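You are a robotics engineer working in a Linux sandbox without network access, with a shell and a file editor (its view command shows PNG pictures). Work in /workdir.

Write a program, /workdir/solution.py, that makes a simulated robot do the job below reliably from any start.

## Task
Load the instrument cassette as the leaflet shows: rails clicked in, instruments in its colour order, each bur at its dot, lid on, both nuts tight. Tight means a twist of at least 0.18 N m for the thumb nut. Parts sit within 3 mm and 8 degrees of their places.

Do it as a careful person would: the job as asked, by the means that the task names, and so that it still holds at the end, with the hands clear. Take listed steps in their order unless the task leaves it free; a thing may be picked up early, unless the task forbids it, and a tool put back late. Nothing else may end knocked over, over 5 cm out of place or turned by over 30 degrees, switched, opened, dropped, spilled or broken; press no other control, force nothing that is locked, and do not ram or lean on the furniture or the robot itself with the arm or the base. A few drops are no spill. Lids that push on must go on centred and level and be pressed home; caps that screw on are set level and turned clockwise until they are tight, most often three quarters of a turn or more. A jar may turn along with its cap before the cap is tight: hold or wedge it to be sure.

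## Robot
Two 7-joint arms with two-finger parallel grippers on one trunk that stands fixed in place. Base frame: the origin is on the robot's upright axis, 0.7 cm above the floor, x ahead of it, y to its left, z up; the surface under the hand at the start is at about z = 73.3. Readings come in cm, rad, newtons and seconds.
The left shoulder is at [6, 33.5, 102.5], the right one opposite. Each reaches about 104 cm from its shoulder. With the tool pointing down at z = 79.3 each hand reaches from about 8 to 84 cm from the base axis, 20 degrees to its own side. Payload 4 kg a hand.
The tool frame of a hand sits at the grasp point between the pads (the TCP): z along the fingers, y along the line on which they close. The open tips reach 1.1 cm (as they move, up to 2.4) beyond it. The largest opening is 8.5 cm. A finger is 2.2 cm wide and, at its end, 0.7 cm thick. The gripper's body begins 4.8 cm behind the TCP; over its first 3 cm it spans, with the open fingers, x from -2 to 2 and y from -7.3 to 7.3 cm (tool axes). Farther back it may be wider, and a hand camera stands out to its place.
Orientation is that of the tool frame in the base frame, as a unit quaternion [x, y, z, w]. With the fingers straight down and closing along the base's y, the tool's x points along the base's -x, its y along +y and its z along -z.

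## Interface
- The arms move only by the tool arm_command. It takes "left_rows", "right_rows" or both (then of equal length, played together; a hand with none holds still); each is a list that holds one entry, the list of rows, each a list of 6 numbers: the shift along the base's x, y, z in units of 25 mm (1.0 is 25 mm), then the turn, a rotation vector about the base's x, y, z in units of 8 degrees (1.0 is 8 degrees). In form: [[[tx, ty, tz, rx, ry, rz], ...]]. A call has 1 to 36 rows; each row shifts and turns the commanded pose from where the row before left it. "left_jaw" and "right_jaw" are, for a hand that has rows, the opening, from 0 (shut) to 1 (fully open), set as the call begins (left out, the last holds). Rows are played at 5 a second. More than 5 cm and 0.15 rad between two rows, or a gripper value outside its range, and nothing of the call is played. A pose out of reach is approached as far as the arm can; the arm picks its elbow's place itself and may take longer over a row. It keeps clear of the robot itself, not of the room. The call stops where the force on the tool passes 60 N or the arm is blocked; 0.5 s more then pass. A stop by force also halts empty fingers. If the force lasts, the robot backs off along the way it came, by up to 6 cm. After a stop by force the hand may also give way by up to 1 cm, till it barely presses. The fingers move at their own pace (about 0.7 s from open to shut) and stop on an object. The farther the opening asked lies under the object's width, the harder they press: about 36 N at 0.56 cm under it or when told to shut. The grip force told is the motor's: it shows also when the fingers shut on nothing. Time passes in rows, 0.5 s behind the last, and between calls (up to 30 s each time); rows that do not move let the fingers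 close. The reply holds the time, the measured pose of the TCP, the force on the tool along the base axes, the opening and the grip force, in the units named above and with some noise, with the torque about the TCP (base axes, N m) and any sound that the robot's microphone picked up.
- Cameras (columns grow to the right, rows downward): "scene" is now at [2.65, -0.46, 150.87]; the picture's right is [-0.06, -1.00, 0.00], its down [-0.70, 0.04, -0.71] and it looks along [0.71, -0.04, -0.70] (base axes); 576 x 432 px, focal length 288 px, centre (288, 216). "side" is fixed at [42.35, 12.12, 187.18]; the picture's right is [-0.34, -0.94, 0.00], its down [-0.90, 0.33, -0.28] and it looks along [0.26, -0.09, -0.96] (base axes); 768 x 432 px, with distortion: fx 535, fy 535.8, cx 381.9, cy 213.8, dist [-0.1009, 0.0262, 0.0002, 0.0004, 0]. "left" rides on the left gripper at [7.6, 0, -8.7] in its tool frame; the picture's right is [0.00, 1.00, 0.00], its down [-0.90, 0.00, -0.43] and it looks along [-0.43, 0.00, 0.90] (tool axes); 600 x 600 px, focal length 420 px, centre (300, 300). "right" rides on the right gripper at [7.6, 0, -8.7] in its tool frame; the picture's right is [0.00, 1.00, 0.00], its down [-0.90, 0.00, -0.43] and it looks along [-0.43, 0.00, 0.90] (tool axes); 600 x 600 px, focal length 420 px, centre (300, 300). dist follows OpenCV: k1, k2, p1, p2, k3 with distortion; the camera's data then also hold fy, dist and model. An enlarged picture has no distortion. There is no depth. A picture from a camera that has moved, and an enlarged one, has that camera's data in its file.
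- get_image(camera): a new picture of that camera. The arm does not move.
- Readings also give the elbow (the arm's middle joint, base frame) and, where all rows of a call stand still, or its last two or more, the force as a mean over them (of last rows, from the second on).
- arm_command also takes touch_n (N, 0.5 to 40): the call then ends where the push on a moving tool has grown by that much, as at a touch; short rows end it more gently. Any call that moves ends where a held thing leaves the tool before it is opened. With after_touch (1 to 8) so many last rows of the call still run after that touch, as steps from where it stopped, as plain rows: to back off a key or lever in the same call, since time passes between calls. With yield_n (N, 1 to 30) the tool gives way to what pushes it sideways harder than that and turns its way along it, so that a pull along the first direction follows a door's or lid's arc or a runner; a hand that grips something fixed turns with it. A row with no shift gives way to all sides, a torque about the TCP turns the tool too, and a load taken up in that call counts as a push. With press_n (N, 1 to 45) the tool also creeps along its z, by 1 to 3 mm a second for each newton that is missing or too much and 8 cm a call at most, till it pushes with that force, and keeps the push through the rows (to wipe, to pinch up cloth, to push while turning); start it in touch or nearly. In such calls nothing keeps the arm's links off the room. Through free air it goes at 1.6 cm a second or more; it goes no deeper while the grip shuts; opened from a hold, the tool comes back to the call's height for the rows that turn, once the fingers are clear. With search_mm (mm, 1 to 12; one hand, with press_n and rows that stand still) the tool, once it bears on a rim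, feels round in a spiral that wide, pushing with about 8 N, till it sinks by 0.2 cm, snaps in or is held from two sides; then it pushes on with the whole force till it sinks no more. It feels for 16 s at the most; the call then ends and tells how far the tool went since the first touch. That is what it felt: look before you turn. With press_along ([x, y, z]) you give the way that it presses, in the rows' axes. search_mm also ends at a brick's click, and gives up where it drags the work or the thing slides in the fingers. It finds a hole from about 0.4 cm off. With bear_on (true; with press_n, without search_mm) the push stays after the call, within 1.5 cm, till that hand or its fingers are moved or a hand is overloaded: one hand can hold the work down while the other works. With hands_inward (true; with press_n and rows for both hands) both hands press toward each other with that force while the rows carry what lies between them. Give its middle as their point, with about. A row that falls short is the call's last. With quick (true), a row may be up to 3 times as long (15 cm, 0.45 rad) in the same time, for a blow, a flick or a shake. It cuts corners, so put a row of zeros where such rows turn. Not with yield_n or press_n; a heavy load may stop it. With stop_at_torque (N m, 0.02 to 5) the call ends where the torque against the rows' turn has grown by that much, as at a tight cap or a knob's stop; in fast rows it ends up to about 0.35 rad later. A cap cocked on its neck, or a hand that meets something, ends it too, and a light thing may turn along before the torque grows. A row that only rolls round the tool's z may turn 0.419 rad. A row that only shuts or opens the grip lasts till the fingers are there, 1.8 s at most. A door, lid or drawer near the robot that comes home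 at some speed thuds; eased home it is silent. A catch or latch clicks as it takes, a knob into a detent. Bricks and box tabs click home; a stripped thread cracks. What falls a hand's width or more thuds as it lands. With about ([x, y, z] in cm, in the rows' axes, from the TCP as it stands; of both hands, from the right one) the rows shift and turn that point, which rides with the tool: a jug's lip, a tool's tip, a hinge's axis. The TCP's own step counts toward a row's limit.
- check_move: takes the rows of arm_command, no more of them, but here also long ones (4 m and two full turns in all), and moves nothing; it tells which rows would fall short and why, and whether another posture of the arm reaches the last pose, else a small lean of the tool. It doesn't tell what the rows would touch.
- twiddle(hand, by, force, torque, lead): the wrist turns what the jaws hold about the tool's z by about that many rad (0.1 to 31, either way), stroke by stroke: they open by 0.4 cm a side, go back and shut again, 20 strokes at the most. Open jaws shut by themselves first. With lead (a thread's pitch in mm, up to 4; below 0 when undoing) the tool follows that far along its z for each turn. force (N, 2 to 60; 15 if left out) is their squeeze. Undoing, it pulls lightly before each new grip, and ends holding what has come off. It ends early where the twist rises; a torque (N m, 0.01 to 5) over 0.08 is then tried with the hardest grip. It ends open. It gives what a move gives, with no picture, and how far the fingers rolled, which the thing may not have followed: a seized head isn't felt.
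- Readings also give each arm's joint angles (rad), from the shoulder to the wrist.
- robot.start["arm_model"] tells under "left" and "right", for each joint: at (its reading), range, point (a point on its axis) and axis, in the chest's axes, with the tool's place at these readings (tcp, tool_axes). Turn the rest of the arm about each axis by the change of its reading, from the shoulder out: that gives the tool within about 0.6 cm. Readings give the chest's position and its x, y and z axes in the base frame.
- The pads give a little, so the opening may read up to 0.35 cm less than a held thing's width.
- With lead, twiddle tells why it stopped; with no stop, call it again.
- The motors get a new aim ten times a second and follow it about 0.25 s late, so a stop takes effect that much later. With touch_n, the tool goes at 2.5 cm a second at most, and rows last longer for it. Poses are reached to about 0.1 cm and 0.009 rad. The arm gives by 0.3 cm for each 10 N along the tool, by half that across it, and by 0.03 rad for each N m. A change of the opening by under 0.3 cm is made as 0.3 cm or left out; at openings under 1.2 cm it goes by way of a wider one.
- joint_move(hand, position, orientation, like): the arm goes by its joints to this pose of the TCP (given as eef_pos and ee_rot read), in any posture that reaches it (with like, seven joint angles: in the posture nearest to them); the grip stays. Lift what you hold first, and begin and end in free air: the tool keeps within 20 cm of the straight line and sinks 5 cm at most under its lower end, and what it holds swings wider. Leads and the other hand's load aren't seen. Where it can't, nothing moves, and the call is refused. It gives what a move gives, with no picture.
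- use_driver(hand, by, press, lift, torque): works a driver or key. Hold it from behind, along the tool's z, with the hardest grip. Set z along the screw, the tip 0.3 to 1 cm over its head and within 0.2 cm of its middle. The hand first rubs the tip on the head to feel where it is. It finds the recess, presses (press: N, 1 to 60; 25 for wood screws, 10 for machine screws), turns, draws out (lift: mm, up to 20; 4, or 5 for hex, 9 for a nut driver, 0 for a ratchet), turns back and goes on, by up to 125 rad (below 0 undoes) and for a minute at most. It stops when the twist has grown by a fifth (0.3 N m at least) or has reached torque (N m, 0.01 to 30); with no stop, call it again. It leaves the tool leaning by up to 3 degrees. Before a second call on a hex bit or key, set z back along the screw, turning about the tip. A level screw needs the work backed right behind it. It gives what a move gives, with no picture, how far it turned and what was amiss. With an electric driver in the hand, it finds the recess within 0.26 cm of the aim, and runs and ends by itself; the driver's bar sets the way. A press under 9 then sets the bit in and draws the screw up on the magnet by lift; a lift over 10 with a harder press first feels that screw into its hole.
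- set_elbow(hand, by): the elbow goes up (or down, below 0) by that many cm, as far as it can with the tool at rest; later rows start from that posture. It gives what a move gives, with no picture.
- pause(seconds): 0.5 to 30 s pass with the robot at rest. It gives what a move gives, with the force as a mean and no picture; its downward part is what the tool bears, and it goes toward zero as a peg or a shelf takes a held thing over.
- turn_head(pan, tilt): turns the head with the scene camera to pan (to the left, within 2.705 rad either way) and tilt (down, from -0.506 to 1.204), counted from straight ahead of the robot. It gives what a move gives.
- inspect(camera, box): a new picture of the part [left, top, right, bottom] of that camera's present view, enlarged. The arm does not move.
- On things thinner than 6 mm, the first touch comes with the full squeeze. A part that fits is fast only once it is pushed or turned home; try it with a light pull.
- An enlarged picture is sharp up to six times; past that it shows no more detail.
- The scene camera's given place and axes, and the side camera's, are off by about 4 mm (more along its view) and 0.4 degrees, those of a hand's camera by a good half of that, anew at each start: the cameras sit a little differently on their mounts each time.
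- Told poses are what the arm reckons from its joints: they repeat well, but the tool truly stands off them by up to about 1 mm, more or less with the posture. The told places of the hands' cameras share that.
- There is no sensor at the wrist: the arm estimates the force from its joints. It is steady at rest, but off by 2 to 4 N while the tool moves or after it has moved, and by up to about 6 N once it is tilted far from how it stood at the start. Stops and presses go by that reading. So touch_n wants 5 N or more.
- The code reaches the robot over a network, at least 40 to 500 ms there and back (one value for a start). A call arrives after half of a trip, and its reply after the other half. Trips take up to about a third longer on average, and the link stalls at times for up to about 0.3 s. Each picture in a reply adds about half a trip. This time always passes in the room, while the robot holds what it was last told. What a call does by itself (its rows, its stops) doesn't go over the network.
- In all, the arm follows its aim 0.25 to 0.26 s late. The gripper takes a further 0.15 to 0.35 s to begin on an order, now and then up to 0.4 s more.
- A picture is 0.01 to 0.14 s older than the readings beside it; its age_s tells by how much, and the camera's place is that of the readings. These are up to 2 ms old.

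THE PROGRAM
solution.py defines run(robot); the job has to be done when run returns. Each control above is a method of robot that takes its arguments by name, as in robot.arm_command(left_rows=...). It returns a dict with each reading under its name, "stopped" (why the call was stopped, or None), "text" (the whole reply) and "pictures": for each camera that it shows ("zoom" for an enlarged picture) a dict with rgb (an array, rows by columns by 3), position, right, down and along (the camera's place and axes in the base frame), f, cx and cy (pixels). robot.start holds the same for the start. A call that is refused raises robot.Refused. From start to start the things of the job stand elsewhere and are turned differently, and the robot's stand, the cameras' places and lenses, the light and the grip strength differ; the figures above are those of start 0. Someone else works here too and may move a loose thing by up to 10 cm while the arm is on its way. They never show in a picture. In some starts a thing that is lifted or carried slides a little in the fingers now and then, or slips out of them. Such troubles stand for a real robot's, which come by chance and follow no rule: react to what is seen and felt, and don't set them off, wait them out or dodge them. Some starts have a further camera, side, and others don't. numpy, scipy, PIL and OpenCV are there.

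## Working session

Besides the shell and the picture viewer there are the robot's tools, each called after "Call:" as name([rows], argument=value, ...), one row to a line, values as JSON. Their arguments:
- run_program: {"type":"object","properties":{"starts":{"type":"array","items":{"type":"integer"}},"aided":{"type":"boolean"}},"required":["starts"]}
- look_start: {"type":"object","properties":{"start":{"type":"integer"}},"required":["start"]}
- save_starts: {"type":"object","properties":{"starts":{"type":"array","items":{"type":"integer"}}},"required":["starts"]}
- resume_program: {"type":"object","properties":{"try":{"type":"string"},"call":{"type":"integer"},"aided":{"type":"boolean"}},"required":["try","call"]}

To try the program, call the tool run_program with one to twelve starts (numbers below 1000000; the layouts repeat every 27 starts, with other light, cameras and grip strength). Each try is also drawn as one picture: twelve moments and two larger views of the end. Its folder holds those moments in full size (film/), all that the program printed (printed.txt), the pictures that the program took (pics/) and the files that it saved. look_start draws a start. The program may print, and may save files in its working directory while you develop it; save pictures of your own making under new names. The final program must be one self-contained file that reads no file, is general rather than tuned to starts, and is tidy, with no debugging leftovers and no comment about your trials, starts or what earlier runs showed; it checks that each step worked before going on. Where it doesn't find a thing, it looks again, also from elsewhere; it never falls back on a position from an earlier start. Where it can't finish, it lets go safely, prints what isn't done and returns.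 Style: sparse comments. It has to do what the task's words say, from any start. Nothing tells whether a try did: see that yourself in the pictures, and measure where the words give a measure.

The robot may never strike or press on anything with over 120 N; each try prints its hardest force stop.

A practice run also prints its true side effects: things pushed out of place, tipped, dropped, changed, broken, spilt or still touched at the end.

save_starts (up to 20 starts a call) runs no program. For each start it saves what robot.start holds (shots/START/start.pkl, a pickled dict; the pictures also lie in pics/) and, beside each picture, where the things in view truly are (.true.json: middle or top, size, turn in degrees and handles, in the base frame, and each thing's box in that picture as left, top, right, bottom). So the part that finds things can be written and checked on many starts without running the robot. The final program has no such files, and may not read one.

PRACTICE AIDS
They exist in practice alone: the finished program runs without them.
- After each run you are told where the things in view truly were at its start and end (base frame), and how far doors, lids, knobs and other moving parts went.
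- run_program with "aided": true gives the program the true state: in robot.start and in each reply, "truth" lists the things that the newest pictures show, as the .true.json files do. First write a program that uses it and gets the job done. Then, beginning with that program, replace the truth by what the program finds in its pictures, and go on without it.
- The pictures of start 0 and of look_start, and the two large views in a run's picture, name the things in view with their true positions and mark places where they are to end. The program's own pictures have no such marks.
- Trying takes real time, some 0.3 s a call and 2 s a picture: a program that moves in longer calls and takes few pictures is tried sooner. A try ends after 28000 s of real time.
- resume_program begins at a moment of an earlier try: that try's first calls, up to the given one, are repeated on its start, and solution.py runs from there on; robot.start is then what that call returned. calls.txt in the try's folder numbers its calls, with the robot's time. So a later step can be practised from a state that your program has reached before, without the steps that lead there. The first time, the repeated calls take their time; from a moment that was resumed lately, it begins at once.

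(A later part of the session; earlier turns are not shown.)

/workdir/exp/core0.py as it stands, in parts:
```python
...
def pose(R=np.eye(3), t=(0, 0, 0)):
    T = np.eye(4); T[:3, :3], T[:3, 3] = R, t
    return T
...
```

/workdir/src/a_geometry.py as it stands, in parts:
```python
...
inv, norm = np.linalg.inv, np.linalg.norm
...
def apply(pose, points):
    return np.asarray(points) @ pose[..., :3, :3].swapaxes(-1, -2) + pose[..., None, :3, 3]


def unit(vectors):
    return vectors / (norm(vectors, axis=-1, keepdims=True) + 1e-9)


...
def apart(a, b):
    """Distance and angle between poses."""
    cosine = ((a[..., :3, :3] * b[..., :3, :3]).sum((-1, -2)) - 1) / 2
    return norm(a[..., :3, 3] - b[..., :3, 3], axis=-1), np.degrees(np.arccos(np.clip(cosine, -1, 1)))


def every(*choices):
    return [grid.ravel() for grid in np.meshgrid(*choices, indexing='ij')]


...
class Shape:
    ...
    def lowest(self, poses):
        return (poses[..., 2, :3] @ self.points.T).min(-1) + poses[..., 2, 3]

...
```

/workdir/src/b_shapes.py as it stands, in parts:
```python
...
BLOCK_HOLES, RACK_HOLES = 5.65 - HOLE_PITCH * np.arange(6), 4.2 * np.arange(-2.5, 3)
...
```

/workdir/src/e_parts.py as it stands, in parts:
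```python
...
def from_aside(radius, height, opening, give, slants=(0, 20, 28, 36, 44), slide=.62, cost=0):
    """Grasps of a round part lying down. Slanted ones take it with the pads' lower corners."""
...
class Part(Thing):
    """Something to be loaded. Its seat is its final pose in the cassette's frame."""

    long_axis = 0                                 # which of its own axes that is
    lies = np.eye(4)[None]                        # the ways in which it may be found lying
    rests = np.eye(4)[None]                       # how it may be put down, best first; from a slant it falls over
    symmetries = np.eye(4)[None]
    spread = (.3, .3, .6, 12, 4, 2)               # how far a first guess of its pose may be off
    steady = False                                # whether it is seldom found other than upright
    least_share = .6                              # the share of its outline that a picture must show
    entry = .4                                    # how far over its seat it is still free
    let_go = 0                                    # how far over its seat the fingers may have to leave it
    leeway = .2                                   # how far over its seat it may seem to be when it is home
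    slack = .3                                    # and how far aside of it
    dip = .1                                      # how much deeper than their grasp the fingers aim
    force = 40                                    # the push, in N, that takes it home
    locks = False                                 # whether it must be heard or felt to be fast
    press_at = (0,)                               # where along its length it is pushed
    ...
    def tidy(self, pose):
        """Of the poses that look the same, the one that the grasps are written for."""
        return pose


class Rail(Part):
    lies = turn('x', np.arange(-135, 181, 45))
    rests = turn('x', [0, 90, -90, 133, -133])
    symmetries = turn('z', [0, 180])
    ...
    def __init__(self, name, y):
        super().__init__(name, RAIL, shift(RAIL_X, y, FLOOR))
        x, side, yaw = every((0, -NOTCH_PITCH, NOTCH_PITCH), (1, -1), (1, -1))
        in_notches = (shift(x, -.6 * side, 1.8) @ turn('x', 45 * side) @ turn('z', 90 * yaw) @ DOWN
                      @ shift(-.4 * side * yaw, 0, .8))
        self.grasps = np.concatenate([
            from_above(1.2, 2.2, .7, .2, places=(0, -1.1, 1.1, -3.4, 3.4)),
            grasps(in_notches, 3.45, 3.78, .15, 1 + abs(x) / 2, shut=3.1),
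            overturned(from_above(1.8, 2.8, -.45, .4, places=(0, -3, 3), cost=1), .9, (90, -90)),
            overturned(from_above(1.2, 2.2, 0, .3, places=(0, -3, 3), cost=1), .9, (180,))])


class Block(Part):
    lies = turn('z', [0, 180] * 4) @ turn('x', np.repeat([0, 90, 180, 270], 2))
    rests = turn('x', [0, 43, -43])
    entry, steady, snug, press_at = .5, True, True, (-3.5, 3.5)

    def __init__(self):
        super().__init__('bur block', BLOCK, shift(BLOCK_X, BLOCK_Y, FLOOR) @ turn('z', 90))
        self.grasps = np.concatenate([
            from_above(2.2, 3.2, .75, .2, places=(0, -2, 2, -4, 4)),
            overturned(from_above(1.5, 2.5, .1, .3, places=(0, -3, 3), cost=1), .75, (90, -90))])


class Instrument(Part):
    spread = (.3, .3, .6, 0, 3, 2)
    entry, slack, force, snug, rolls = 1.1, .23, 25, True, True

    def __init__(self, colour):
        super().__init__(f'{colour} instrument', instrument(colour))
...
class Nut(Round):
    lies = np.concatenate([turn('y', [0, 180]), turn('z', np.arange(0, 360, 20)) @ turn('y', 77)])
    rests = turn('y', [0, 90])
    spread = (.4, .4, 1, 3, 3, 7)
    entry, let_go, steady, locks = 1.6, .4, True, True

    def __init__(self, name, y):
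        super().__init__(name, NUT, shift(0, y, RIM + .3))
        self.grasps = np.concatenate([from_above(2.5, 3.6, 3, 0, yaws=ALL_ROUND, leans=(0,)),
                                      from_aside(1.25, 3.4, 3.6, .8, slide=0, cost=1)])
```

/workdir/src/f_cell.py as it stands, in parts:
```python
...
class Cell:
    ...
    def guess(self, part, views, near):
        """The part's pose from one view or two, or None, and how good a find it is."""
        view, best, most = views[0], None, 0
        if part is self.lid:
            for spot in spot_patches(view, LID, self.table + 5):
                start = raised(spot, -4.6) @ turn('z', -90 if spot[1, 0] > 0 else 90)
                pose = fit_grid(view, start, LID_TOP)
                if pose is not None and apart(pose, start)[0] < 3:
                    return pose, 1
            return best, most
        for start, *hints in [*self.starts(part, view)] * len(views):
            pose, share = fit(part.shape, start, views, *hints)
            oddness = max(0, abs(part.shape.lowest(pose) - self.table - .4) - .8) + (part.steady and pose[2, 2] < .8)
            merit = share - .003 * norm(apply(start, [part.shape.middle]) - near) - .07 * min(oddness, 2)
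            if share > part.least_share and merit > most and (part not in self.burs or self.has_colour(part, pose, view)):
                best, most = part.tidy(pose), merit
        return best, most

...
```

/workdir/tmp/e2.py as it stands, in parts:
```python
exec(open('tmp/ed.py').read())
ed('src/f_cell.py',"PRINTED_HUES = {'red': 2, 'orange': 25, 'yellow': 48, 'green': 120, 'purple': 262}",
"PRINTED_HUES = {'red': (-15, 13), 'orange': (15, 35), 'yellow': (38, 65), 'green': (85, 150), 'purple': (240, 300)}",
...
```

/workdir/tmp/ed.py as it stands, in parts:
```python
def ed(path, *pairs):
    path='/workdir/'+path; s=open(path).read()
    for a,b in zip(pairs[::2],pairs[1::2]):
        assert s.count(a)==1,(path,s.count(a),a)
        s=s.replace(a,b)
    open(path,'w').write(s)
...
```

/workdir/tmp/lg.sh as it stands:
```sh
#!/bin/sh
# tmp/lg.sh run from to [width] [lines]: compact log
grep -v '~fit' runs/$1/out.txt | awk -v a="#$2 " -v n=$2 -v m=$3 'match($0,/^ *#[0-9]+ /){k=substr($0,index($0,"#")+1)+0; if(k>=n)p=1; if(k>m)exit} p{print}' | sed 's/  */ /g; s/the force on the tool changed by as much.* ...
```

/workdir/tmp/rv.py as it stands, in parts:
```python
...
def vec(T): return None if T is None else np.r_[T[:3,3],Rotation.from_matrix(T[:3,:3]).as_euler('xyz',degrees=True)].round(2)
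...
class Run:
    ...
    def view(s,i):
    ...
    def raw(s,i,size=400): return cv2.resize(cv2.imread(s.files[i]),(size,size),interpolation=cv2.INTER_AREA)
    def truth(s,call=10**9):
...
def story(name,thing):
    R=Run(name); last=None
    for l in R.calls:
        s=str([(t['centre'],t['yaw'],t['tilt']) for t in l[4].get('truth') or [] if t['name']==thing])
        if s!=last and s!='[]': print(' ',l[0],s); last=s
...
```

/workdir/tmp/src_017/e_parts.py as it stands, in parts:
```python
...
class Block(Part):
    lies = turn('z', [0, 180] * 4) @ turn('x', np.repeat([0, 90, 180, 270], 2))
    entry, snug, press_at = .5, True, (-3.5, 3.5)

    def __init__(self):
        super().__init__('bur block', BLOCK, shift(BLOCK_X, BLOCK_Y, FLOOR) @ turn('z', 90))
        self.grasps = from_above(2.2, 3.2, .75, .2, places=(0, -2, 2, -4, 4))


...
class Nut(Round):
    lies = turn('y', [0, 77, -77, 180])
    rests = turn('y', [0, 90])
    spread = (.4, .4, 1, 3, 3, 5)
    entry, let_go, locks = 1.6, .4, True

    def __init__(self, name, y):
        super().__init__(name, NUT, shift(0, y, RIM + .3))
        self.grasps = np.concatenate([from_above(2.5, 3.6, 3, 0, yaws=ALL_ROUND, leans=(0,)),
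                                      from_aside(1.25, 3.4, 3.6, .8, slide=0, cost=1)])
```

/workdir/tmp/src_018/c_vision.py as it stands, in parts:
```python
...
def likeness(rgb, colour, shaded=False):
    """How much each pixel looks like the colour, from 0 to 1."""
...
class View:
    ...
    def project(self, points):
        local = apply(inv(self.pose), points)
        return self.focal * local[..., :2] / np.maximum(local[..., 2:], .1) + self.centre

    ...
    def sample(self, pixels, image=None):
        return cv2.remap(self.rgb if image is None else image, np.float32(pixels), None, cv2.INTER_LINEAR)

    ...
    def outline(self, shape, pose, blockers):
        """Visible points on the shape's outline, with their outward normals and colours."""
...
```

View /workdir/tmp/o.png

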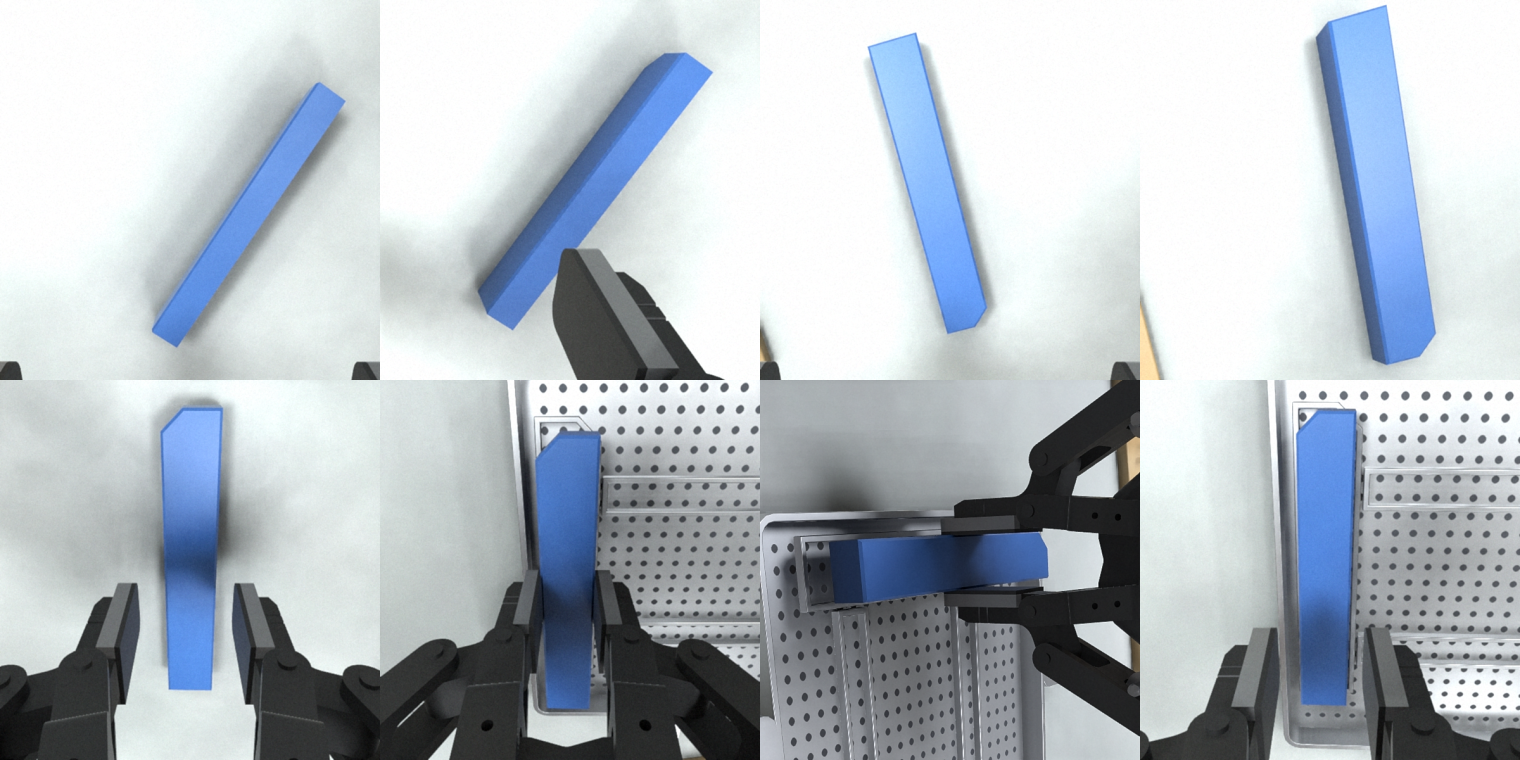

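```bash
cd /workdir && cat > tmp/e1.py <<'E'
exec(open('tmp/ed.py').read())
ed('src/e_parts.py',
"    steady = False                                # whether it is seldom found other than upright\n","",
'''        """Of the poses that look the same, the one that the grasps are written for."""
        return pose
''','''        """Of the poses that look the same, the one that the grasps are written for."""
        return pose

    def credit(self, pose, view):
        """What speaks for or against the pose, beyond its outline."""
        return 0
''',
"shut=3.1","shut=2.9",
"entry, steady, snug, press_at = .5, True, True, (-3.5, 3.5)","entry, snug, press_at = .5, True, (-3.5, 3.5)",
'''places=(0, -3, 3), cost=1), .75, (90, -90))])
''','''places=(0, -3, 3), cost=1), .75, (90, -90))])

    def credit(self, pose, view):
        dots_and_gaps = apply(pose, np.transpose(every(np.linspace(*BLOCK_HOLES[[0, -1]], 11), .75, 1.5)))
        blue = likeness(view.sample([view.project(dots_and_gaps)]), 'blue')[0]
        faces_camera = pose[:3, 2] @ unit(view.eye - pose[:3, 3]) > .2
        return .4 * faces_camera * (blue[1::2].mean() - blue[::2].mean() - .5)
''',
"entry, let_go, steady, locks = 1.6, .4, True, True","entry, let_go, locks = 1.6, .4, True",
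'''from_aside(1.25, 3.4, 3.6, .8, slide=0, cost=1)])
''','''from_aside(1.25, 3.4, 3.6, .8, slide=0, cost=1)])

    def credit(self, pose, view):
        return .07 * (pose[2, 2] > .8)
''')
ed('src/f_cell.py',
'''            oddness = max(0, abs(part.shape.lowest(pose) - self.table - .4) - .8) + (part.steady and pose[2, 2] < .8)
            merit = share - .003 * norm(apply(start, [part.shape.middle]) - near) - .07 * min(oddness, 2)
''','''            afloat = np.clip(abs(part.shape.lowest(pose) - self.table - .4) - .8, 0, 2)
            merit = (share + np.mean([part.credit(pose, view) for view in views]) - .07 * afloat
                     - .003 * norm(apply(start, [part.shape.middle]) - near))
''')
E
python3 tmp/e1.py; cat src/d_arm.py
```

```text
# ---------------------------------------------------------------- the arms

UPPER_ARM, FOREARM, HAND_LENGTH = 42.08, 31.43, 30.95
NEAREST, FARTHEST = 30, 72.8
CAMERA = shift(7.6, 0, -8.7) @ turn('y', -25.5) @ turn('z', 90)
ELBOW_ROOM = 13                                   # least distance between the two arms' centre lines
TRUNK_ROOM = 18                                   # how far elbow and wrist should stay from the robot's axis
STIFFNESS = 13                                    # N per cm pushed down
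SCATTER = np.array([.05, .05, .05, .3, .3, .3])   # how far a move ends off its aim by mere chance
STILL = [0.] * 6


class Camera:
    def __init__(self, cell, name, arm=None):
        self.cell, self.name, self.arm = cell, name, arm
        self.white = self.whole = None
        self.correction = np.eye(4)

    def look(self, target=None, size=None):
        """A view of everything, or an enlarged one of so many cm around the target."""
        if target is None:
            picture = self.cell.call('get_image', camera=self.name)['pictures'][self.name]
        else:
            whole = copy.copy(self.whole or self.look())
            if self.arm:
                whole.pose = self.arm.tool @ CAMERA
            full = np.array(whole.rgb.shape[1::-1])
            half = full / 2 * np.clip(size * whole.scale(target) / full[0], 1 / 6, .99)
            centre = np.clip(whole.project([target])[0], half, full - half)
            picture = self.cell.call('inspect', camera=self.name,
                                     box=np.r_[centre - half, centre + half].tolist())['pictures']['zoom']
        if self.white is None:
            self.white = table_colour(picture)
        view = View(picture, self.white, [arm.obstacles()[0] for arm in self.cell.arms])
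        view.pose = view.pose @ self.correction
        if target is None:
            self.whole = view
        return view


class Arm:
    """Kinematics and motion of one arm."""

    def __init__(self, cell, name):
        self.cell, self.name = cell, name
        self.side = 1 if name == 'left' else -1
        self.signs = np.array([-1, 1, 1, 1, 1, 1, 1] if name == 'left' else [1, 1, -1, 1, -1, 1, -1])
        self.shoulder = np.array([6, 33 * self.side, 0]) + cell.readings['chest position']
        self.home = shift(*self.shoulder + (32, 15 * self.side, -2)) @ turn('z', 25 * self.side) @ DOWN
        self.aim = self.tool
        self.held = self.grip = None
        self.watching = False                     # it stands where it was posted to watch the other's work
        self.shunned = []                         # goals with which the part in work has come to no good end
        self.camera = Camera(cell, name, self)

    def reading(self, key):
        return np.array(self.cell.readings[f'{self.name}_{key}'])

    @property
    def tool(self):
        return frame(Rotation.from_quat(self.reading('ee_rot')), self.reading('eef_pos'))

    @property
    def joints(self):
        return self.reading('joint angles') * self.signs

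    @property
    def opening(self):
        return float(self.reading('gripper_width'))

    @property
    def holds(self):
        return self.opening > .1 and self.reading('grip_force') > 10

    @property
    def is_low(self):
        return gripper(self.opening).lowest(self.tool) < self.cell.travel_height - 2

    @property
    def other(self):
        return next(arm for arm in self.cell.arms if arm is not self)

    def bodies(self):
        """The shapes that move with the tool, and their poses in its frame."""
        return [(gripper(self.opening), np.eye(4))] + ([(self.held.shape, self.grip)] if self.held else [])

    def wrist(self, poses):
        return poses[..., :3, 3] - HAND_LENGTH * poses[..., :3, 2] - self.shoulder

    def links(self, joints):
        pose = shift(*self.shoulder)
        for axis, angle, length in zip('zyzyzyz', np.degrees(joints).T, (0, UPPER_ARM, 0, FOREARM, 0, HAND_LENGTH, 0)):
            pose = pose @ turn(axis, angle) @ shift(0, 0, length)
            yield pose

    def forward(self, joints):
        return [*self.links(joints)][-1] @ turn('z', 180)

    def skeleton(self, joints):
        """Points along the arm's centre line."""
        ends = np.stack([link[..., :3, 3] for link in self.links(joints)], -2)[..., ::2, None, :]
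        points = ends[..., :-1, :, :] + np.diff(ends, axis=-3) * np.linspace(.125, 1, 8)[:, None]
        return points.reshape(*joints.shape[:-1], -1, 3)

    def room(self, joints, others, weights=1):
        """How near each of these postures comes to the other arm in any of its."""
        tree = cKDTree(self.other.skeleton(others).reshape(-1, 3) * weights)
        return tree.query(self.skeleton(joints) * weights)[0].min(-1)

    def posture(self, poses):
        """The easiest joint angles for each pose and their strain, infinite when out of reach."""
        swivel, flip = every(np.linspace(-.9, .9, 7), (1, -1))
        wrist = self.wrist(poses)[:, None]
        reach = norm(wrist, axis=-1)
        span, along = np.clip(reach, NEAREST, FARTHEST), unit(wrist)
        bend = np.arccos((span ** 2 - UPPER_ARM ** 2 - FOREARM ** 2) / (2 * UPPER_ARM * FOREARM))
        rise = np.arccos((span ** 2 + UPPER_ARM ** 2 - FOREARM ** 2) / (2 * span * UPPER_ARM))[..., None]
        above = unit(UP - along[..., 2:] * along)
        elbow = along * np.cos(rise) + np.sin(rise) * (
            np.cos(swivel)[:, None] * above + np.sin(swivel)[:, None] * np.cross(along, above))
        q = np.zeros(elbow.shape[:2] + (7,))
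        q[..., 0], q[..., 1], q[..., 3] = np.arctan2(elbow[..., 1], elbow[..., 0]), np.arccos(elbow[..., 2]), bend

        def pair(i):
            return (turn('z', np.degrees(q[..., i])) @ turn('y', np.degrees(q[..., i + 1])))[..., :3, :3]

        upper = pair(0)
        forearm = ((along * span[..., None] - UPPER_ARM * elbow)[..., None, :] @ upper)[..., 0, :]
        q[..., 2] = np.arctan2(forearm[..., 1], forearm[..., 0])
        rest = (upper @ pair(2)).swapaxes(-1, -2) @ (poses[:, None, :3, :3] * (-1, -1, 1))
        q[..., 4] = np.arctan2(flip * rest[..., 1, 2], flip * rest[..., 0, 2])
        q[..., 5] = flip * np.arccos(np.clip(rest[..., 2, 2], -1, 1))
        q[..., 6] = np.arctan2(flip * rest[..., 2, 1], -flip * rest[..., 2, 0])
        excess = np.maximum(0, abs(q) - (2.5, 1.9, 2.5, 2.2, 2.4, 1.65, 2.5))
        strain = swivel ** 2 + .2 * q[..., 2] ** 2 + .15 * q[..., 4] ** 2 + 25 * (excess ** 2).sum(-1)
        strain += 20 * np.maximum(0, .35 - q[..., 1]) ** 2 + .1 * np.maximum(0, reach - 70) ** 2
        for joint in (wrist, UPPER_ARM * elbow):
            strain += (np.maximum(0, TRUNK_ROOM - norm((self.shoulder + joint)[..., :2], axis=-1)) / 6) ** 2
        best = np.arange(len(q)), strain.argmin(1)
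        strain = np.where((abs(reach - span)[:, 0] < .01) & (strain[best] < 3), strain[best], np.inf)
        for pose in self.shunned:
            distance, angle = apart(poses, pose)
            strain += 2 * np.exp(-(distance / 10) ** 2 - (angle / 25) ** 2)
        return q[best], strain

    def clearance(self, poses, obstacles, bodies=None):
        gaps = np.full(len(poses), np.inf)
        for (shape, offset), obstacle in itertools.product(bodies or self.bodies(), obstacles):
            gaps = np.minimum(gaps, shape.gap(poses @ offset, *obstacle))
        return gaps

    def aloft(self, poses):
        """The poses lifted to where hand and load pass over everything on the table."""
        lowest = np.min([shape.lowest(poses @ offset) for shape, offset in self.bodies()], axis=0)
        poses = raised(poses, np.maximum(0, self.cell.travel_height - lowest))
        wrist = self.wrist(poses)
        level = np.sqrt(np.maximum(np.clip(norm(wrist, axis=1), NEAREST, FARTHEST + .4) ** 2 - wrist[:, 2] ** 2, 1))
        poses[:, :2, 3] += unit(wrist[:, :2]) * level[:, None] - wrist[:, :2]
        return poses

    def route(self, goal):
        """A path that is nearly straight in the joints and bends toward home where it must."""
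        last, home = self.posture(np.array([goal, self.home]))[0]
        t = np.linspace(0, 1, 40)[:, None]
        for detour in (0, .3, .6, 1):
            joints = (1 - t) * self.joints + t * last
            joints += detour * 4 * t * (1 - t) * (home - joints)
            path = self.forward(joints)
            for end, wanted, weight in ((0, self.aim, 1 - t), (-1, goal, t)):
                error = Rotation.from_matrix(wanted[:3, :3] @ path[end, :3, :3].T).as_rotvec()
                path[:, :3, :3] = Rotation.from_rotvec(weight * error).as_matrix() @ path[:, :3, :3]
                path[:, :3, 3] += weight * (wanted[:3, 3] - path[end, :3, 3])
            path = self.aloft(path)
            gaps = self.clearance(path, self.cell.tall_things() + self.other.obstacles())
            if gaps.min() >= min(2, gaps[0], gaps[-1]) - .3:
                break
        return np.array([*path, goal]), joints

    def obstacles(self):
        return [(shape, self.tool @ offset) for shape, offset in self.bodies()]

    def rows(self, path, pace):
        path = np.array([self.aim, *path])
        lengths, angles = apart(path[1:], path[:-1])
        clock = np.r_[0, np.cumsum(np.maximum(lengths / pace, angles / min(8, 2 + 4 * pace)) + 1e-6)]
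        ticks = np.linspace(0, clock[-1], int(clock[-1]) + 2)
        turns = Slerp(clock, Rotation.from_matrix(path[:, :3, :3]))(ticks)
        places = np.transpose([np.interp(ticks, clock, path[:, i, 3]) for i in range(3)])
        return np.c_[np.diff(places, axis=0) / 2.5, (turns[1:] * turns[:-1].inv()).as_rotvec(degrees=True) / 8].tolist()

    def command(self, rows, **options):
        """Plays the rows and tells whether a touch ended them."""
        for first in range(0, len(rows), 36):
            reply = self.cell.call('arm_command', **{f'{self.name}_rows': [rows[first:first + 36]]}, **options)
            if reply['stopped'] or 'out of reach' in reply['text']:
                self.aim = self.tool
                if 'touch_n' in options and 'the force on the tool' in (reply['stopped'] or ''):
                    return True
                raise Setback(reply['stopped'] or f'the {self.name} arm does not reach there')
        return False

    def push(self, *path, pace=.2, **options):
        """Aims along the path; the arm gives where it meets something."""
        rows, self.aim = self.rows(path, pace), path[-1]
        return self.command(rows + [STILL] * int(min(3, 1 + pace)), **options)

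    def move(self, *path, pace=1.5, **options):
        """Goes through free air. What it misses by is made up for in the next move."""
        self.push(*path, pace=pace, **options)
        miss = inv(self.aim) @ self.tool
        miss = np.r_[miss[:3, 3], Rotation.from_matrix(miss[:3, :3]).as_rotvec(degrees=True)]
        self.aim = self.aim @ nudge(miss - np.clip(miss / 2, -SCATTER, SCATTER))
        if norm(miss[:3]) > 1.5 or norm(miss[3:]) > 5:
            raise Setback(f'the {self.name} arm was held up')

    def press(self, force):
        """Pushes down till the force is reached, and eases off."""
        start = self.aim
        if not self.push(raised(start, -1.4 * force / STIFFNESS), pace=.25, touch_n=force):
            self.push(start, pace=.8)

    def twiddle(self, radians):
        """Turns a nut clockwise along its thread; tells whether it came to a stop."""
        reply = self.cell.call('twiddle', hand=self.name, by=radians, lead=THREAD_PITCH, torque=1.4 * TIGHT, force=25)
        self.aim = self.tool
        return bool(reply['stopped'])

    def crowding(self, goal):
        """How far the way to the goal reaches into the other arm's room."""
        path, joints = self.route(goal)
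        return max(0, 2 - self.clearance(path[10:], self.other.obstacles()).min(),
                   ELBOW_ROOM - self.room(joints, self.other.joints).min())

    def follow_route(self, goal, opening=None):
        self.cell.last_goal, self.watching = (self, goal), False
        self.move(*self.route(goal)[0], pace=3 if self.held else 4.5, **self.jaw(opening))

    def travel(self, goal, opening=None):
        """Goes to the goal. The other arm makes way, and this one first if it has the other hemmed in."""
        crossing = self.room(self.route(goal)[1], self.other.joints, (1, 1, 0)).min() < ELBOW_ROOM / 2
        if self.crowding(goal) or crossing and not self.other.watching:
            own, others = (arm.crowding(arm.home) + 3 * arm.posture(arm.home[None])[1][0] for arm in (self, self.other))
            if own < others - .5:
                self.follow_route(self.home)
            self.other.follow_route(self.other.home)
        self.follow_route(goal, opening)

    def give_way(self, room):
        """Backs off from the other arm if that is so near and the hand is in free air; tells whether it is so near."""
        rays = (self.skeleton(self.joints)[:, None] - self.other.skeleton(self.other.joints)).reshape(-1, 3)
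        away = min(rays, key=norm)
        if norm(away) < room and not self.is_low:
            with contextlib.suppress(Setback):
                self.move(*self.aloft(shift(*8 * unit(away)) @ self.aim[None]))
        return norm(away) < room

    def jaw(self, opening):
        return {} if opening is None else {f'{self.name}_jaw': float(np.clip(opening / FULL_OPENING, 0, 1))}

    def set_opening(self, opening):
        self.command([STILL] * (3 + int(abs(opening - self.opening) / 2.5)), **self.jaw(opening))

    def rise(self):
        self.move(raised(self.aim, 1), self.aloft(raised(self.aim, 2)[None])[0])
```

```bash
cd /workdir && sed -i "s/self.reading('grip_force') > 10/self.reading('grip_force') > 3/" src/d_arm.py && cat > tmp/t1.py <<'E'
exec(open('tmp/rv.py').read())
B=Block()
for name in sys.argv[1:]:
    R=Run(name); groups={}
    for n,f in enumerate(R.F):
        if 'shape' in f and f['shape'][0][0]=='blue' and len(f['shape'])==7 and tuple(f['spread'])==Part.spread or ('shape' in f and f['shape'][0][0]=='blue' and len(f['shape'])==7 and f['spread'][2]==.4):
            groups.setdefault((f['call'],tuple(v['id'] for v in f['views'])),[]).append(n)
    print(name)
    for (call,ids),ns in list(groups.items())[:14]:
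        views=[R.view(v) for v in R.F[ns[0]]['views']]
        res=[]
        for n in ns:
            pose,share=R.F[n]['out']
            cr=np.mean([B.credit(pose,v) for v in views])
            if share>.6: res.append((share+cr,share,cr,pose))
        res.sort(key=lambda r:-r[0])
        T=R.truth(call).get('bur block',[{}])[0]
        if not res: print('  ',call,'none'); continue
        other=[r for r in res if apart(r[3],res[0][3])[1]>30]
        print('  ',call,ids,'best %.2f+%.2f'%res[0][1:3],vec(res[0][3])[3:].round(),'2nd',('%.2f'%other[0][0],vec(other[0][3])[3:].round()) if other else None,'truth',T.get('yaw'),T.get('tilt'))
E
python3 tmp/t1.py 037_start3 037_start1 037_start6 037_start8 018_start39 018_start50| head -70
```

```text
037_start3
   18 (10,) best 0.92+0.20 [   3.   -0. -171.] 2nd ('0.84', array([102.,   2.,   9.])) truth 9.0 0
   23 (14,) best 0.99+0.16 [   2.    0. -171.] 2nd ('0.70', array([  86.,   -3., -171.])) truth 9.0 0
   25 (14, 15) best 0.87+0.19 [   3.   -0. -171.] 2nd ('0.62', array([-177.,   -0., -171.])) truth 9.0 0
   41 (18,) best 0.99+0.00 [ -95.   -0. -139.] 2nd ('0.99', array([96.,  1., 42.])) truth -138.0 90
   43 (18, 19) best 0.84+0.00 [  89.   -0. -138.] 2nd ('0.82', array([ -91.,   -0., -139.])) truth -138.0 90
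   56 (21,) best 0.81+0.00 [179.   0. -90.] 2nd ('0.75', array([176.,   0.,  90.])) truth 90.0 180
   58 (21, 22) best 0.77+0.00 [178.  -0. -90.] 2nd ('0.73', array([-177.,    0.,   90.])) truth 90.0 180
   97 (37,) best 0.79+0.00 [-179.    0.   79.] 2nd ('0.77', array([ 179.,   -1., -101.])) truth -101.0 180
   99 (37, 38) best 0.78+0.00 [176.   1.  79.] 2nd ('0.77', array([111.,   0.,  79.])) truth -101.0 180
   110 (41,) best 0.79+0.00 [177.  -0.  79.] 2nd ('0.77', array([ 176.,    0., -101.])) truth -101.0 180
   112 (41, 42) best 0.74+0.00 [  91.   -0. -101.] 2nd ('0.71', array([-90.,   0.,  79.])) truth -101.0 180
   123 (45,) best 0.80+0.00 [176.   1.  79.] 2nd ('0.78', array([ 176.,    1., -101.])) truth -101.0 180
   125 (45, 46) best 0.73+0.00 [  94.   -0. -101.] 2nd ('0.72', array([-91.,   0.,  79.])) truth -101.0 180
   138 (49,) best 0.81+0.00 [178.  -0.  79.] 2nd ('0.78', array([ 176.,    0., -101.])) truth -101.0 180
037_start1
   18 (10,) best 0.99+0.13 [  6.   3. -31.] 2nd ('0.82', array([-175.,    2.,  -31.])) truth 148.0 9
   23 (14,) best 0.99+0.20 [  4.   4. -32.] 2nd ('0.75', array([173.,  -5., 148.])) truth 148.0 9
   25 (14, 15) best 0.90+0.20 [  1.   5. -32.] 2nd ('0.73', array([-180.,    5.,  -32.])) truth 148.0 9
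   41 (18,) best 0.79+0.00 [ 103.    1. -135.] 2nd ('0.76', array([-177.,    0.,   46.])) truth 148.0 9
   43 (18, 19) best 0.76+0.00 [180.  -0.  46.] 2nd ('0.69', array([-179.,    0., -134.])) truth 148.0 9
037_start6
   18 (10,) best 0.97+0.17 [  11.   -0. -177.] 2nd ('0.84', array([ -97.,    0., -177.])) truth 3.0 0
   23 (14,) best 0.99+0.20 [   0.   -0. -177.] 2nd ('0.71', array([180.,  -0.,   3.])) truth 3.0 0
   25 (14, 15) best 0.96+0.20 [   0.    0. -177.] 2nd ('0.70', array([ 176.,   -0., -177.])) truth 3.0 0
   41 (18,) best 0.98+0.00 [ -90.    1. -117.] 2nd ('0.96', array([91.,  0., 63.])) truth -117.0 90
   43 (18, 19) best 0.88+0.10 [-90.  -0.  63.] 2nd ('0.86', array([ -90.,    0., -117.])) truth -117.0 90
   57 (21,) best 1.00+0.20 [ 1. -0. 90.] 2nd ('0.83', array([-67.,   0.,  90.])) truth -90.0 0
   59 (21, 22) best 1.00+0.20 [ 1.  0. 90.] 2nd ('0.74', array([-178.,    0.,   90.])) truth -90.0 0
037_start8
   14 (7,) best 0.70+0.00 [-108.   -5.   89.] 2nd ('0.69', array([171.,  -5.,  88.])) truth 142.0 9
   56 (30,) best 0.94+0.04 [  7.  -4. -31.] 2nd ('0.93', array([-173.,   -5.,  -32.])) truth 142.0 9
   58 (31,) best 1.00+0.20 [  5.   6. -38.] 2nd ('0.76', array([176.,  -5., 142.])) truth 142.0 9
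   60 (31, 32) best 0.91+0.20 [  3.   6. -38.] 2nd ('0.74', array([-179.,    5.,  -38.])) truth 142.0 9
   76 (35,) best 0.84+0.00 [  88.    1. -143.] 2nd ('0.82', array([-90.,   1.,  37.])) truth -143.0 90
   78 (35, 36) best 0.88+0.07 [-90.  -0.  37.] 2nd ('0.75', array([ -90.,    0., -143.])) truth -143.0 90
   91 (38,) best 1.00+0.20 [ 1. -0. 47.] 2nd ('0.73', array([ 178.,   -0., -133.])) truth -133.0 0
   93 (38, 39) best 1.00+0.20 [ 1. -0. 47.] 2nd ('0.75', array([-179.,   -0.,   47.])) truth -133.0 0
018_start39
   18 (10,) best 0.95+0.13 [  -5.    3. -148.] 2nd ('0.80', array([-112.,    3., -148.])) truth 32.0 9
   80 (38,) best 1.00+0.20 [  -3.    4. -148.] 2nd ('0.75', array([ 174.,    3., -148.])) truth 32.0 9
   82 (38, 39) best 0.98+0.20 [  -1.    4. -148.] 2nd ('0.78', array([-110.,   -4.,   33.])) truth 32.0 9
   130 (55,) best 1.00+0.20 [  1.   0. 108.] 2nd ('0.76', array([174.,   1., -72.])) truth -73.0 0
   132 (55, 56) best 1.00+0.20 [  1.   0. 108.] 2nd ('0.74', array([178.,   0., -73.])) truth -73.0 0
018_start50
   14 none
   20 (11,) best 0.95+0.20 [   8.   -1. -178.] 2nd ('0.88', array([-101.,   -0., -178.])) truth 2.0 0
   97 (40,) best 0.99+0.20 [  -0.   -0. -178.] 2nd ('0.70', array([177.,  -0.,   2.])) truth 2.0 0
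   99 (40, 41) best 0.86+0.20 [  -0.   -0. -178.] 2nd ('0.51', array([-104.,    0.,    2.])) truth 2.0 0
```

```bash
cd /workdir && cat > tmp/t2.py <<'E'
exec(open('tmp/rv.py').read())
R=Run('037_start1')
ims=[R.raw(i,380) for i in (14,18,19,20,23,25,27,29)]
cv2.imwrite('tmp/o.png',np.vstack([np.hstack(ims[:4]),np.hstack(ims[4:])]))
story('037_start1','bur block')
E
python3 tmp/t2.py | head -20; tmp/lg.sh 037_start1 30 75 150 60; cat exp/tumble.py
```

```text
  3 [([62.3, -38.6, 74.7], 148.0, 9)]
  51 [([36.7, -6.2, 75.7], -134.0, 180)]
  53 [([66.8, 11.1, 76.0], -78.0, 179)]
  67 [([66.9, 11.1, 74.7], -78.0, 178)]
  325 [([66.9, 11.1, 74.7], -79.0, 178)]
 #30 64s r rows=4 jaw=0.00 [ 62.28 -38.66 76.94] F [ 0.7 -0.6 4.2] w 2.21 38.1
 #31 66s r rows=6 [ 62.2 -38.7 78.4] F [-0.2 -0.4 -0.4] w 2.21 37.8
 #32 71s r rows=21 [ 41.99 -11.83 79.37] F [-0.2 0. 1.5] w 2.21 37.9
 #33 73s r rows=6 [ 42.24 -12.05 80.7 ] F [-1.3 0.1 5.3] w 2.21 37.5
 #34 75s r rows=3 jaw=0.47 [ 42.24 -12.01 80.73] F [-0.7 1.2 2.3] w 3.96 0.1
 #35 77s r rows=5 [ 44.99 -14.85 80.74] F [0. 0.1 1. ] w 3.96 0.1 the right forearm leant on something, up to 11 N
 #36 79s r rows=7 [ 44.98 -14.79 87.73] F [-0.4 1.4 1.2] w 3.96 0.0 the right forearm leant on something, up to 11 N
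 #37 84s r rows=20 [ 37.93 -48. 100.37] F [ 0.6 -1.5 1.4] w 3.96 0.1
 #38 88s r rows=16 jaw=1.00 [ 39.08 -15.55 94.58] F [ 0.5 -2.4 1.2] w 8.51 0.1
 > load bur block
 > examine bur block
 #40 90s r rows=6 jaw=1.00 [ 40.5 -15.61 86.61] F [-1.2 -0.8 0.4] w 8.51 0.0
 > offset bur block
 < offset [33.89,2.33,104.43] 0.0s
 #42 93s r rows=6 [32.71 -7.94 86.66] F [ 0.2 -1.3 0.6] w 8.51 0.1
 > offset bur block
 < offset [34.64,2.24,136.98] 0.0s
 < examine True 6.5s
 > offset bur block
 < offset [34.73,-0.40,55.87] 0.0s
 > best
 < best Plan(left c0.1 w2.2 g<0.00 -0.00 3.13 |180.0 0.0 0.0> t<36.64 -6.20 76.37 |-179.6 -0.3 45.7> to<66.82 11.01 76.82 |180.0 0.0 101.6>) 0.0s
 > post_watcher left bur block
 #44 98s r rows=13 jaw=1.00 [ 70.1 -14.09 88.72] F [-1.7 -1. 0.2] w 8.51 0.0
 > take bur block
 #45 102s l rows=18 jaw=0.41 [36.6 -6.12 78.9 ] F [ 1.7 0.5 -1.3] w 3.47 0.0
 #47 104s l rows=5 jaw=0.38 [36.64 -6.25 77.83] F [ 1.5 -0.3 -0.8] w 3.15 0.1
 #48 106s l rows=7 touch_n=8 [36.67 -6.21 76.13] F [ 0.4 -1.2 0.1] w 3.15 0.1
 #49 108s l rows=4 jaw=0.00 [36.67 -6.21 76.14] F [ 1.4 -1.2 -0.2] w 2.21 37.8
 #50 110s l rows=6 [36.65 -6.26 77.77] F [ 0.2 -0.1 -1.5] w 2.21 37.6
 > insert bur block
 grid378 V21 <61.11 10.42 73.41 |0.2 -0.0 11.6> d<0.09 0.17 0.22 |0.2 -0.0 -0.1>
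 #52 115s l rows=20 [66.75 11.05 78.09] F [ 0.1 -0.8 0.6] w 2.21 37.3 rel 0.05 0.04 1.44 |-0.2 0.1 0.1
 > measure_grip left
 grid379 V22 <61.14 10.30 73.24 |0.0 -0.2 11.7> d<0.10 0.05 0.04 |0.0 -0.2 0.0>
 grid380 V24 <61.10 10.42 73.40 |0.2 -0.0 11.6> d<-0.02 0.13 0.17 |0.2 -0.0 -0.1>
 #57 118s l rows=3 [66.89 10.99 77.7 ] F [0.3 0.7 0.6] w 2.21 38.1 rel -0.02 -0.01 1.04 |-0.0 0.2 -0.0
 #58 120s l rows=3 [66.91 11.01 77.43] F [1.3 0.5 0.5] w 2.21 37.7 rel -0.01 -0.03 0.77 |-0.0 0.2 -0.0
 #59 122s l rows=8 [66.95 10.98 77.03] F [0.3 0.5 5.4] w 2.21 38.4 rel -0.05 -0.07 0.37 |-0.2 0.4 -0.0
 #60 125s l rows=11 [66.97 10.97 77.03] F [0.4 0.6 5.4] w 2.21 37.8 rel -0.07 -0.09 0.37 |-0.2 0.4 -0.0
 #61 130s l rows=20 [66.9 10.95 76.84] F [-0.1 -0.9 3.5] w 2.21 37.9 rel -0.07 -0.02 0.18 |-0.1 0.3 -0.0
 #62 131s l rows=3 [66.9 10.97 76.84] F [-0.9 -1.3 6.7] w 2.21 37.5 rel -0.04 -0.02 0.18 |-0.2 0.2 -0.0
 #63 134s l rows=19 touch_n=40 [66.84 11.05 76.83] F [-2. -0.3 5.4] w 2.21 37.9 rel 0.05 0.02 0.17 |-0.2 0.2 0.0 STOP 11 (left hand): TOUCH
 #64 137s l rows=3 jaw=0.31 [66.79 11.07 76.83] F [-1.5 0.1 1.1] w 2.55 0.0
 #65 139s l rows=6 [66.92 11. 78.74] F [ 0.2 -1.3 0. ] w 2.55 0.0
 #66 141s l rows=6 [66.87 11.03 83.51] F [ 0.5 -0.1 0.5] w 2.55 0.1
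 > secure bur block left
 > check bur block left
 grid384 V26 <61.15 10.31 73.24 |0.0 -0.1 11.7> d<0.01 0.01 0.01 |0.0 -0.1 0.1>
 grid385 V28 <61.09 10.45 73.40 |0.2 -0.0 11.6> d<-0.03 0.15 0.16 |0.2 -0.0 -0.1>
 > offset bur block
 < offset [0.10,0.07,0.75] 0.0s
 < check 0.07 3.9s
 < secure True 3.9s
 < load True 86.4s
 > examine right rail
 #71 145s l rows=10 jaw=1.00 [57.57 39.9 86.7 ] F [ 1.8 -1.6 1.1] w 8.51 0.1
 > offset right rail
 < offset [38.86,2.21,173.03] 0.0s
 #73 148s l rows=6 [46.57 40.35 86.7 ] F [ 2.7 -0.6 -1.3] w 8.51 0.1
def drop(j, part, tilt):
    c = j.cell
    c.locate(part); P = Planner(c, part)
    for place in P.free_places():
        plans = []
        for arm in c.arms:
            picks = P.picks(arm, part.pose); picks = picks[picks['pose'][:, 2, 2] < -.999][:6]
            goals = raised(place, 5) @ turn('z', ALL_ROUND) @ turn('x', tilt)
            plans.append(P.carry(arm, part.pose, picks, goals))
        plan = min(filter(None, plans), key=lambda p: p.cost, default=None)
        if plan: break
    j.take(part, plan); arm = plan.arm
    arm.travel(plan.goal @ inv(arm.grip))
    if part not in c.nuts:
        T = plan.goal @ turn('x', 25) @ inv(arm.grip)
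        arm.move(raised(T, c.table + .6 - gripper(4).lowest(T)))
    pose = arm.tool @ arm.grip
    arm.set_opening(4); arm.held = None
    arm.move(arm.aim @ shift(0, 0, -4), pace=4); arm.rise()
    part.pose = raised(pose, c.table + .5 - part.shape.lowest(pose))
    arm.travel(arm.home); c.go_over(arm, part.centre, 30); arm.camera.look()
    name = {'bur block': 'bur block', 'right rail': 'silicone rail'}.get(part.name, 'thumb nut')
    print('dropped', part.name, [(t['centre'], t['tilt']) for t in TRUTH.get(name, [])])
    return True
def run(robot):
    j = Job(robot); c = j.cell
    j.persist('survey', c.survey)
    for part in (c.block, c.rails[0], c.lid, c.nuts[0]):
        try:
            if part is not c.lid: j.persist('drop', drop, j, part, 68)
            j.load_all([part])
        except Setback as e: print('FAILED', e); j.free_hands()
    j.withdraw()
ATTEMPTS = 8
```

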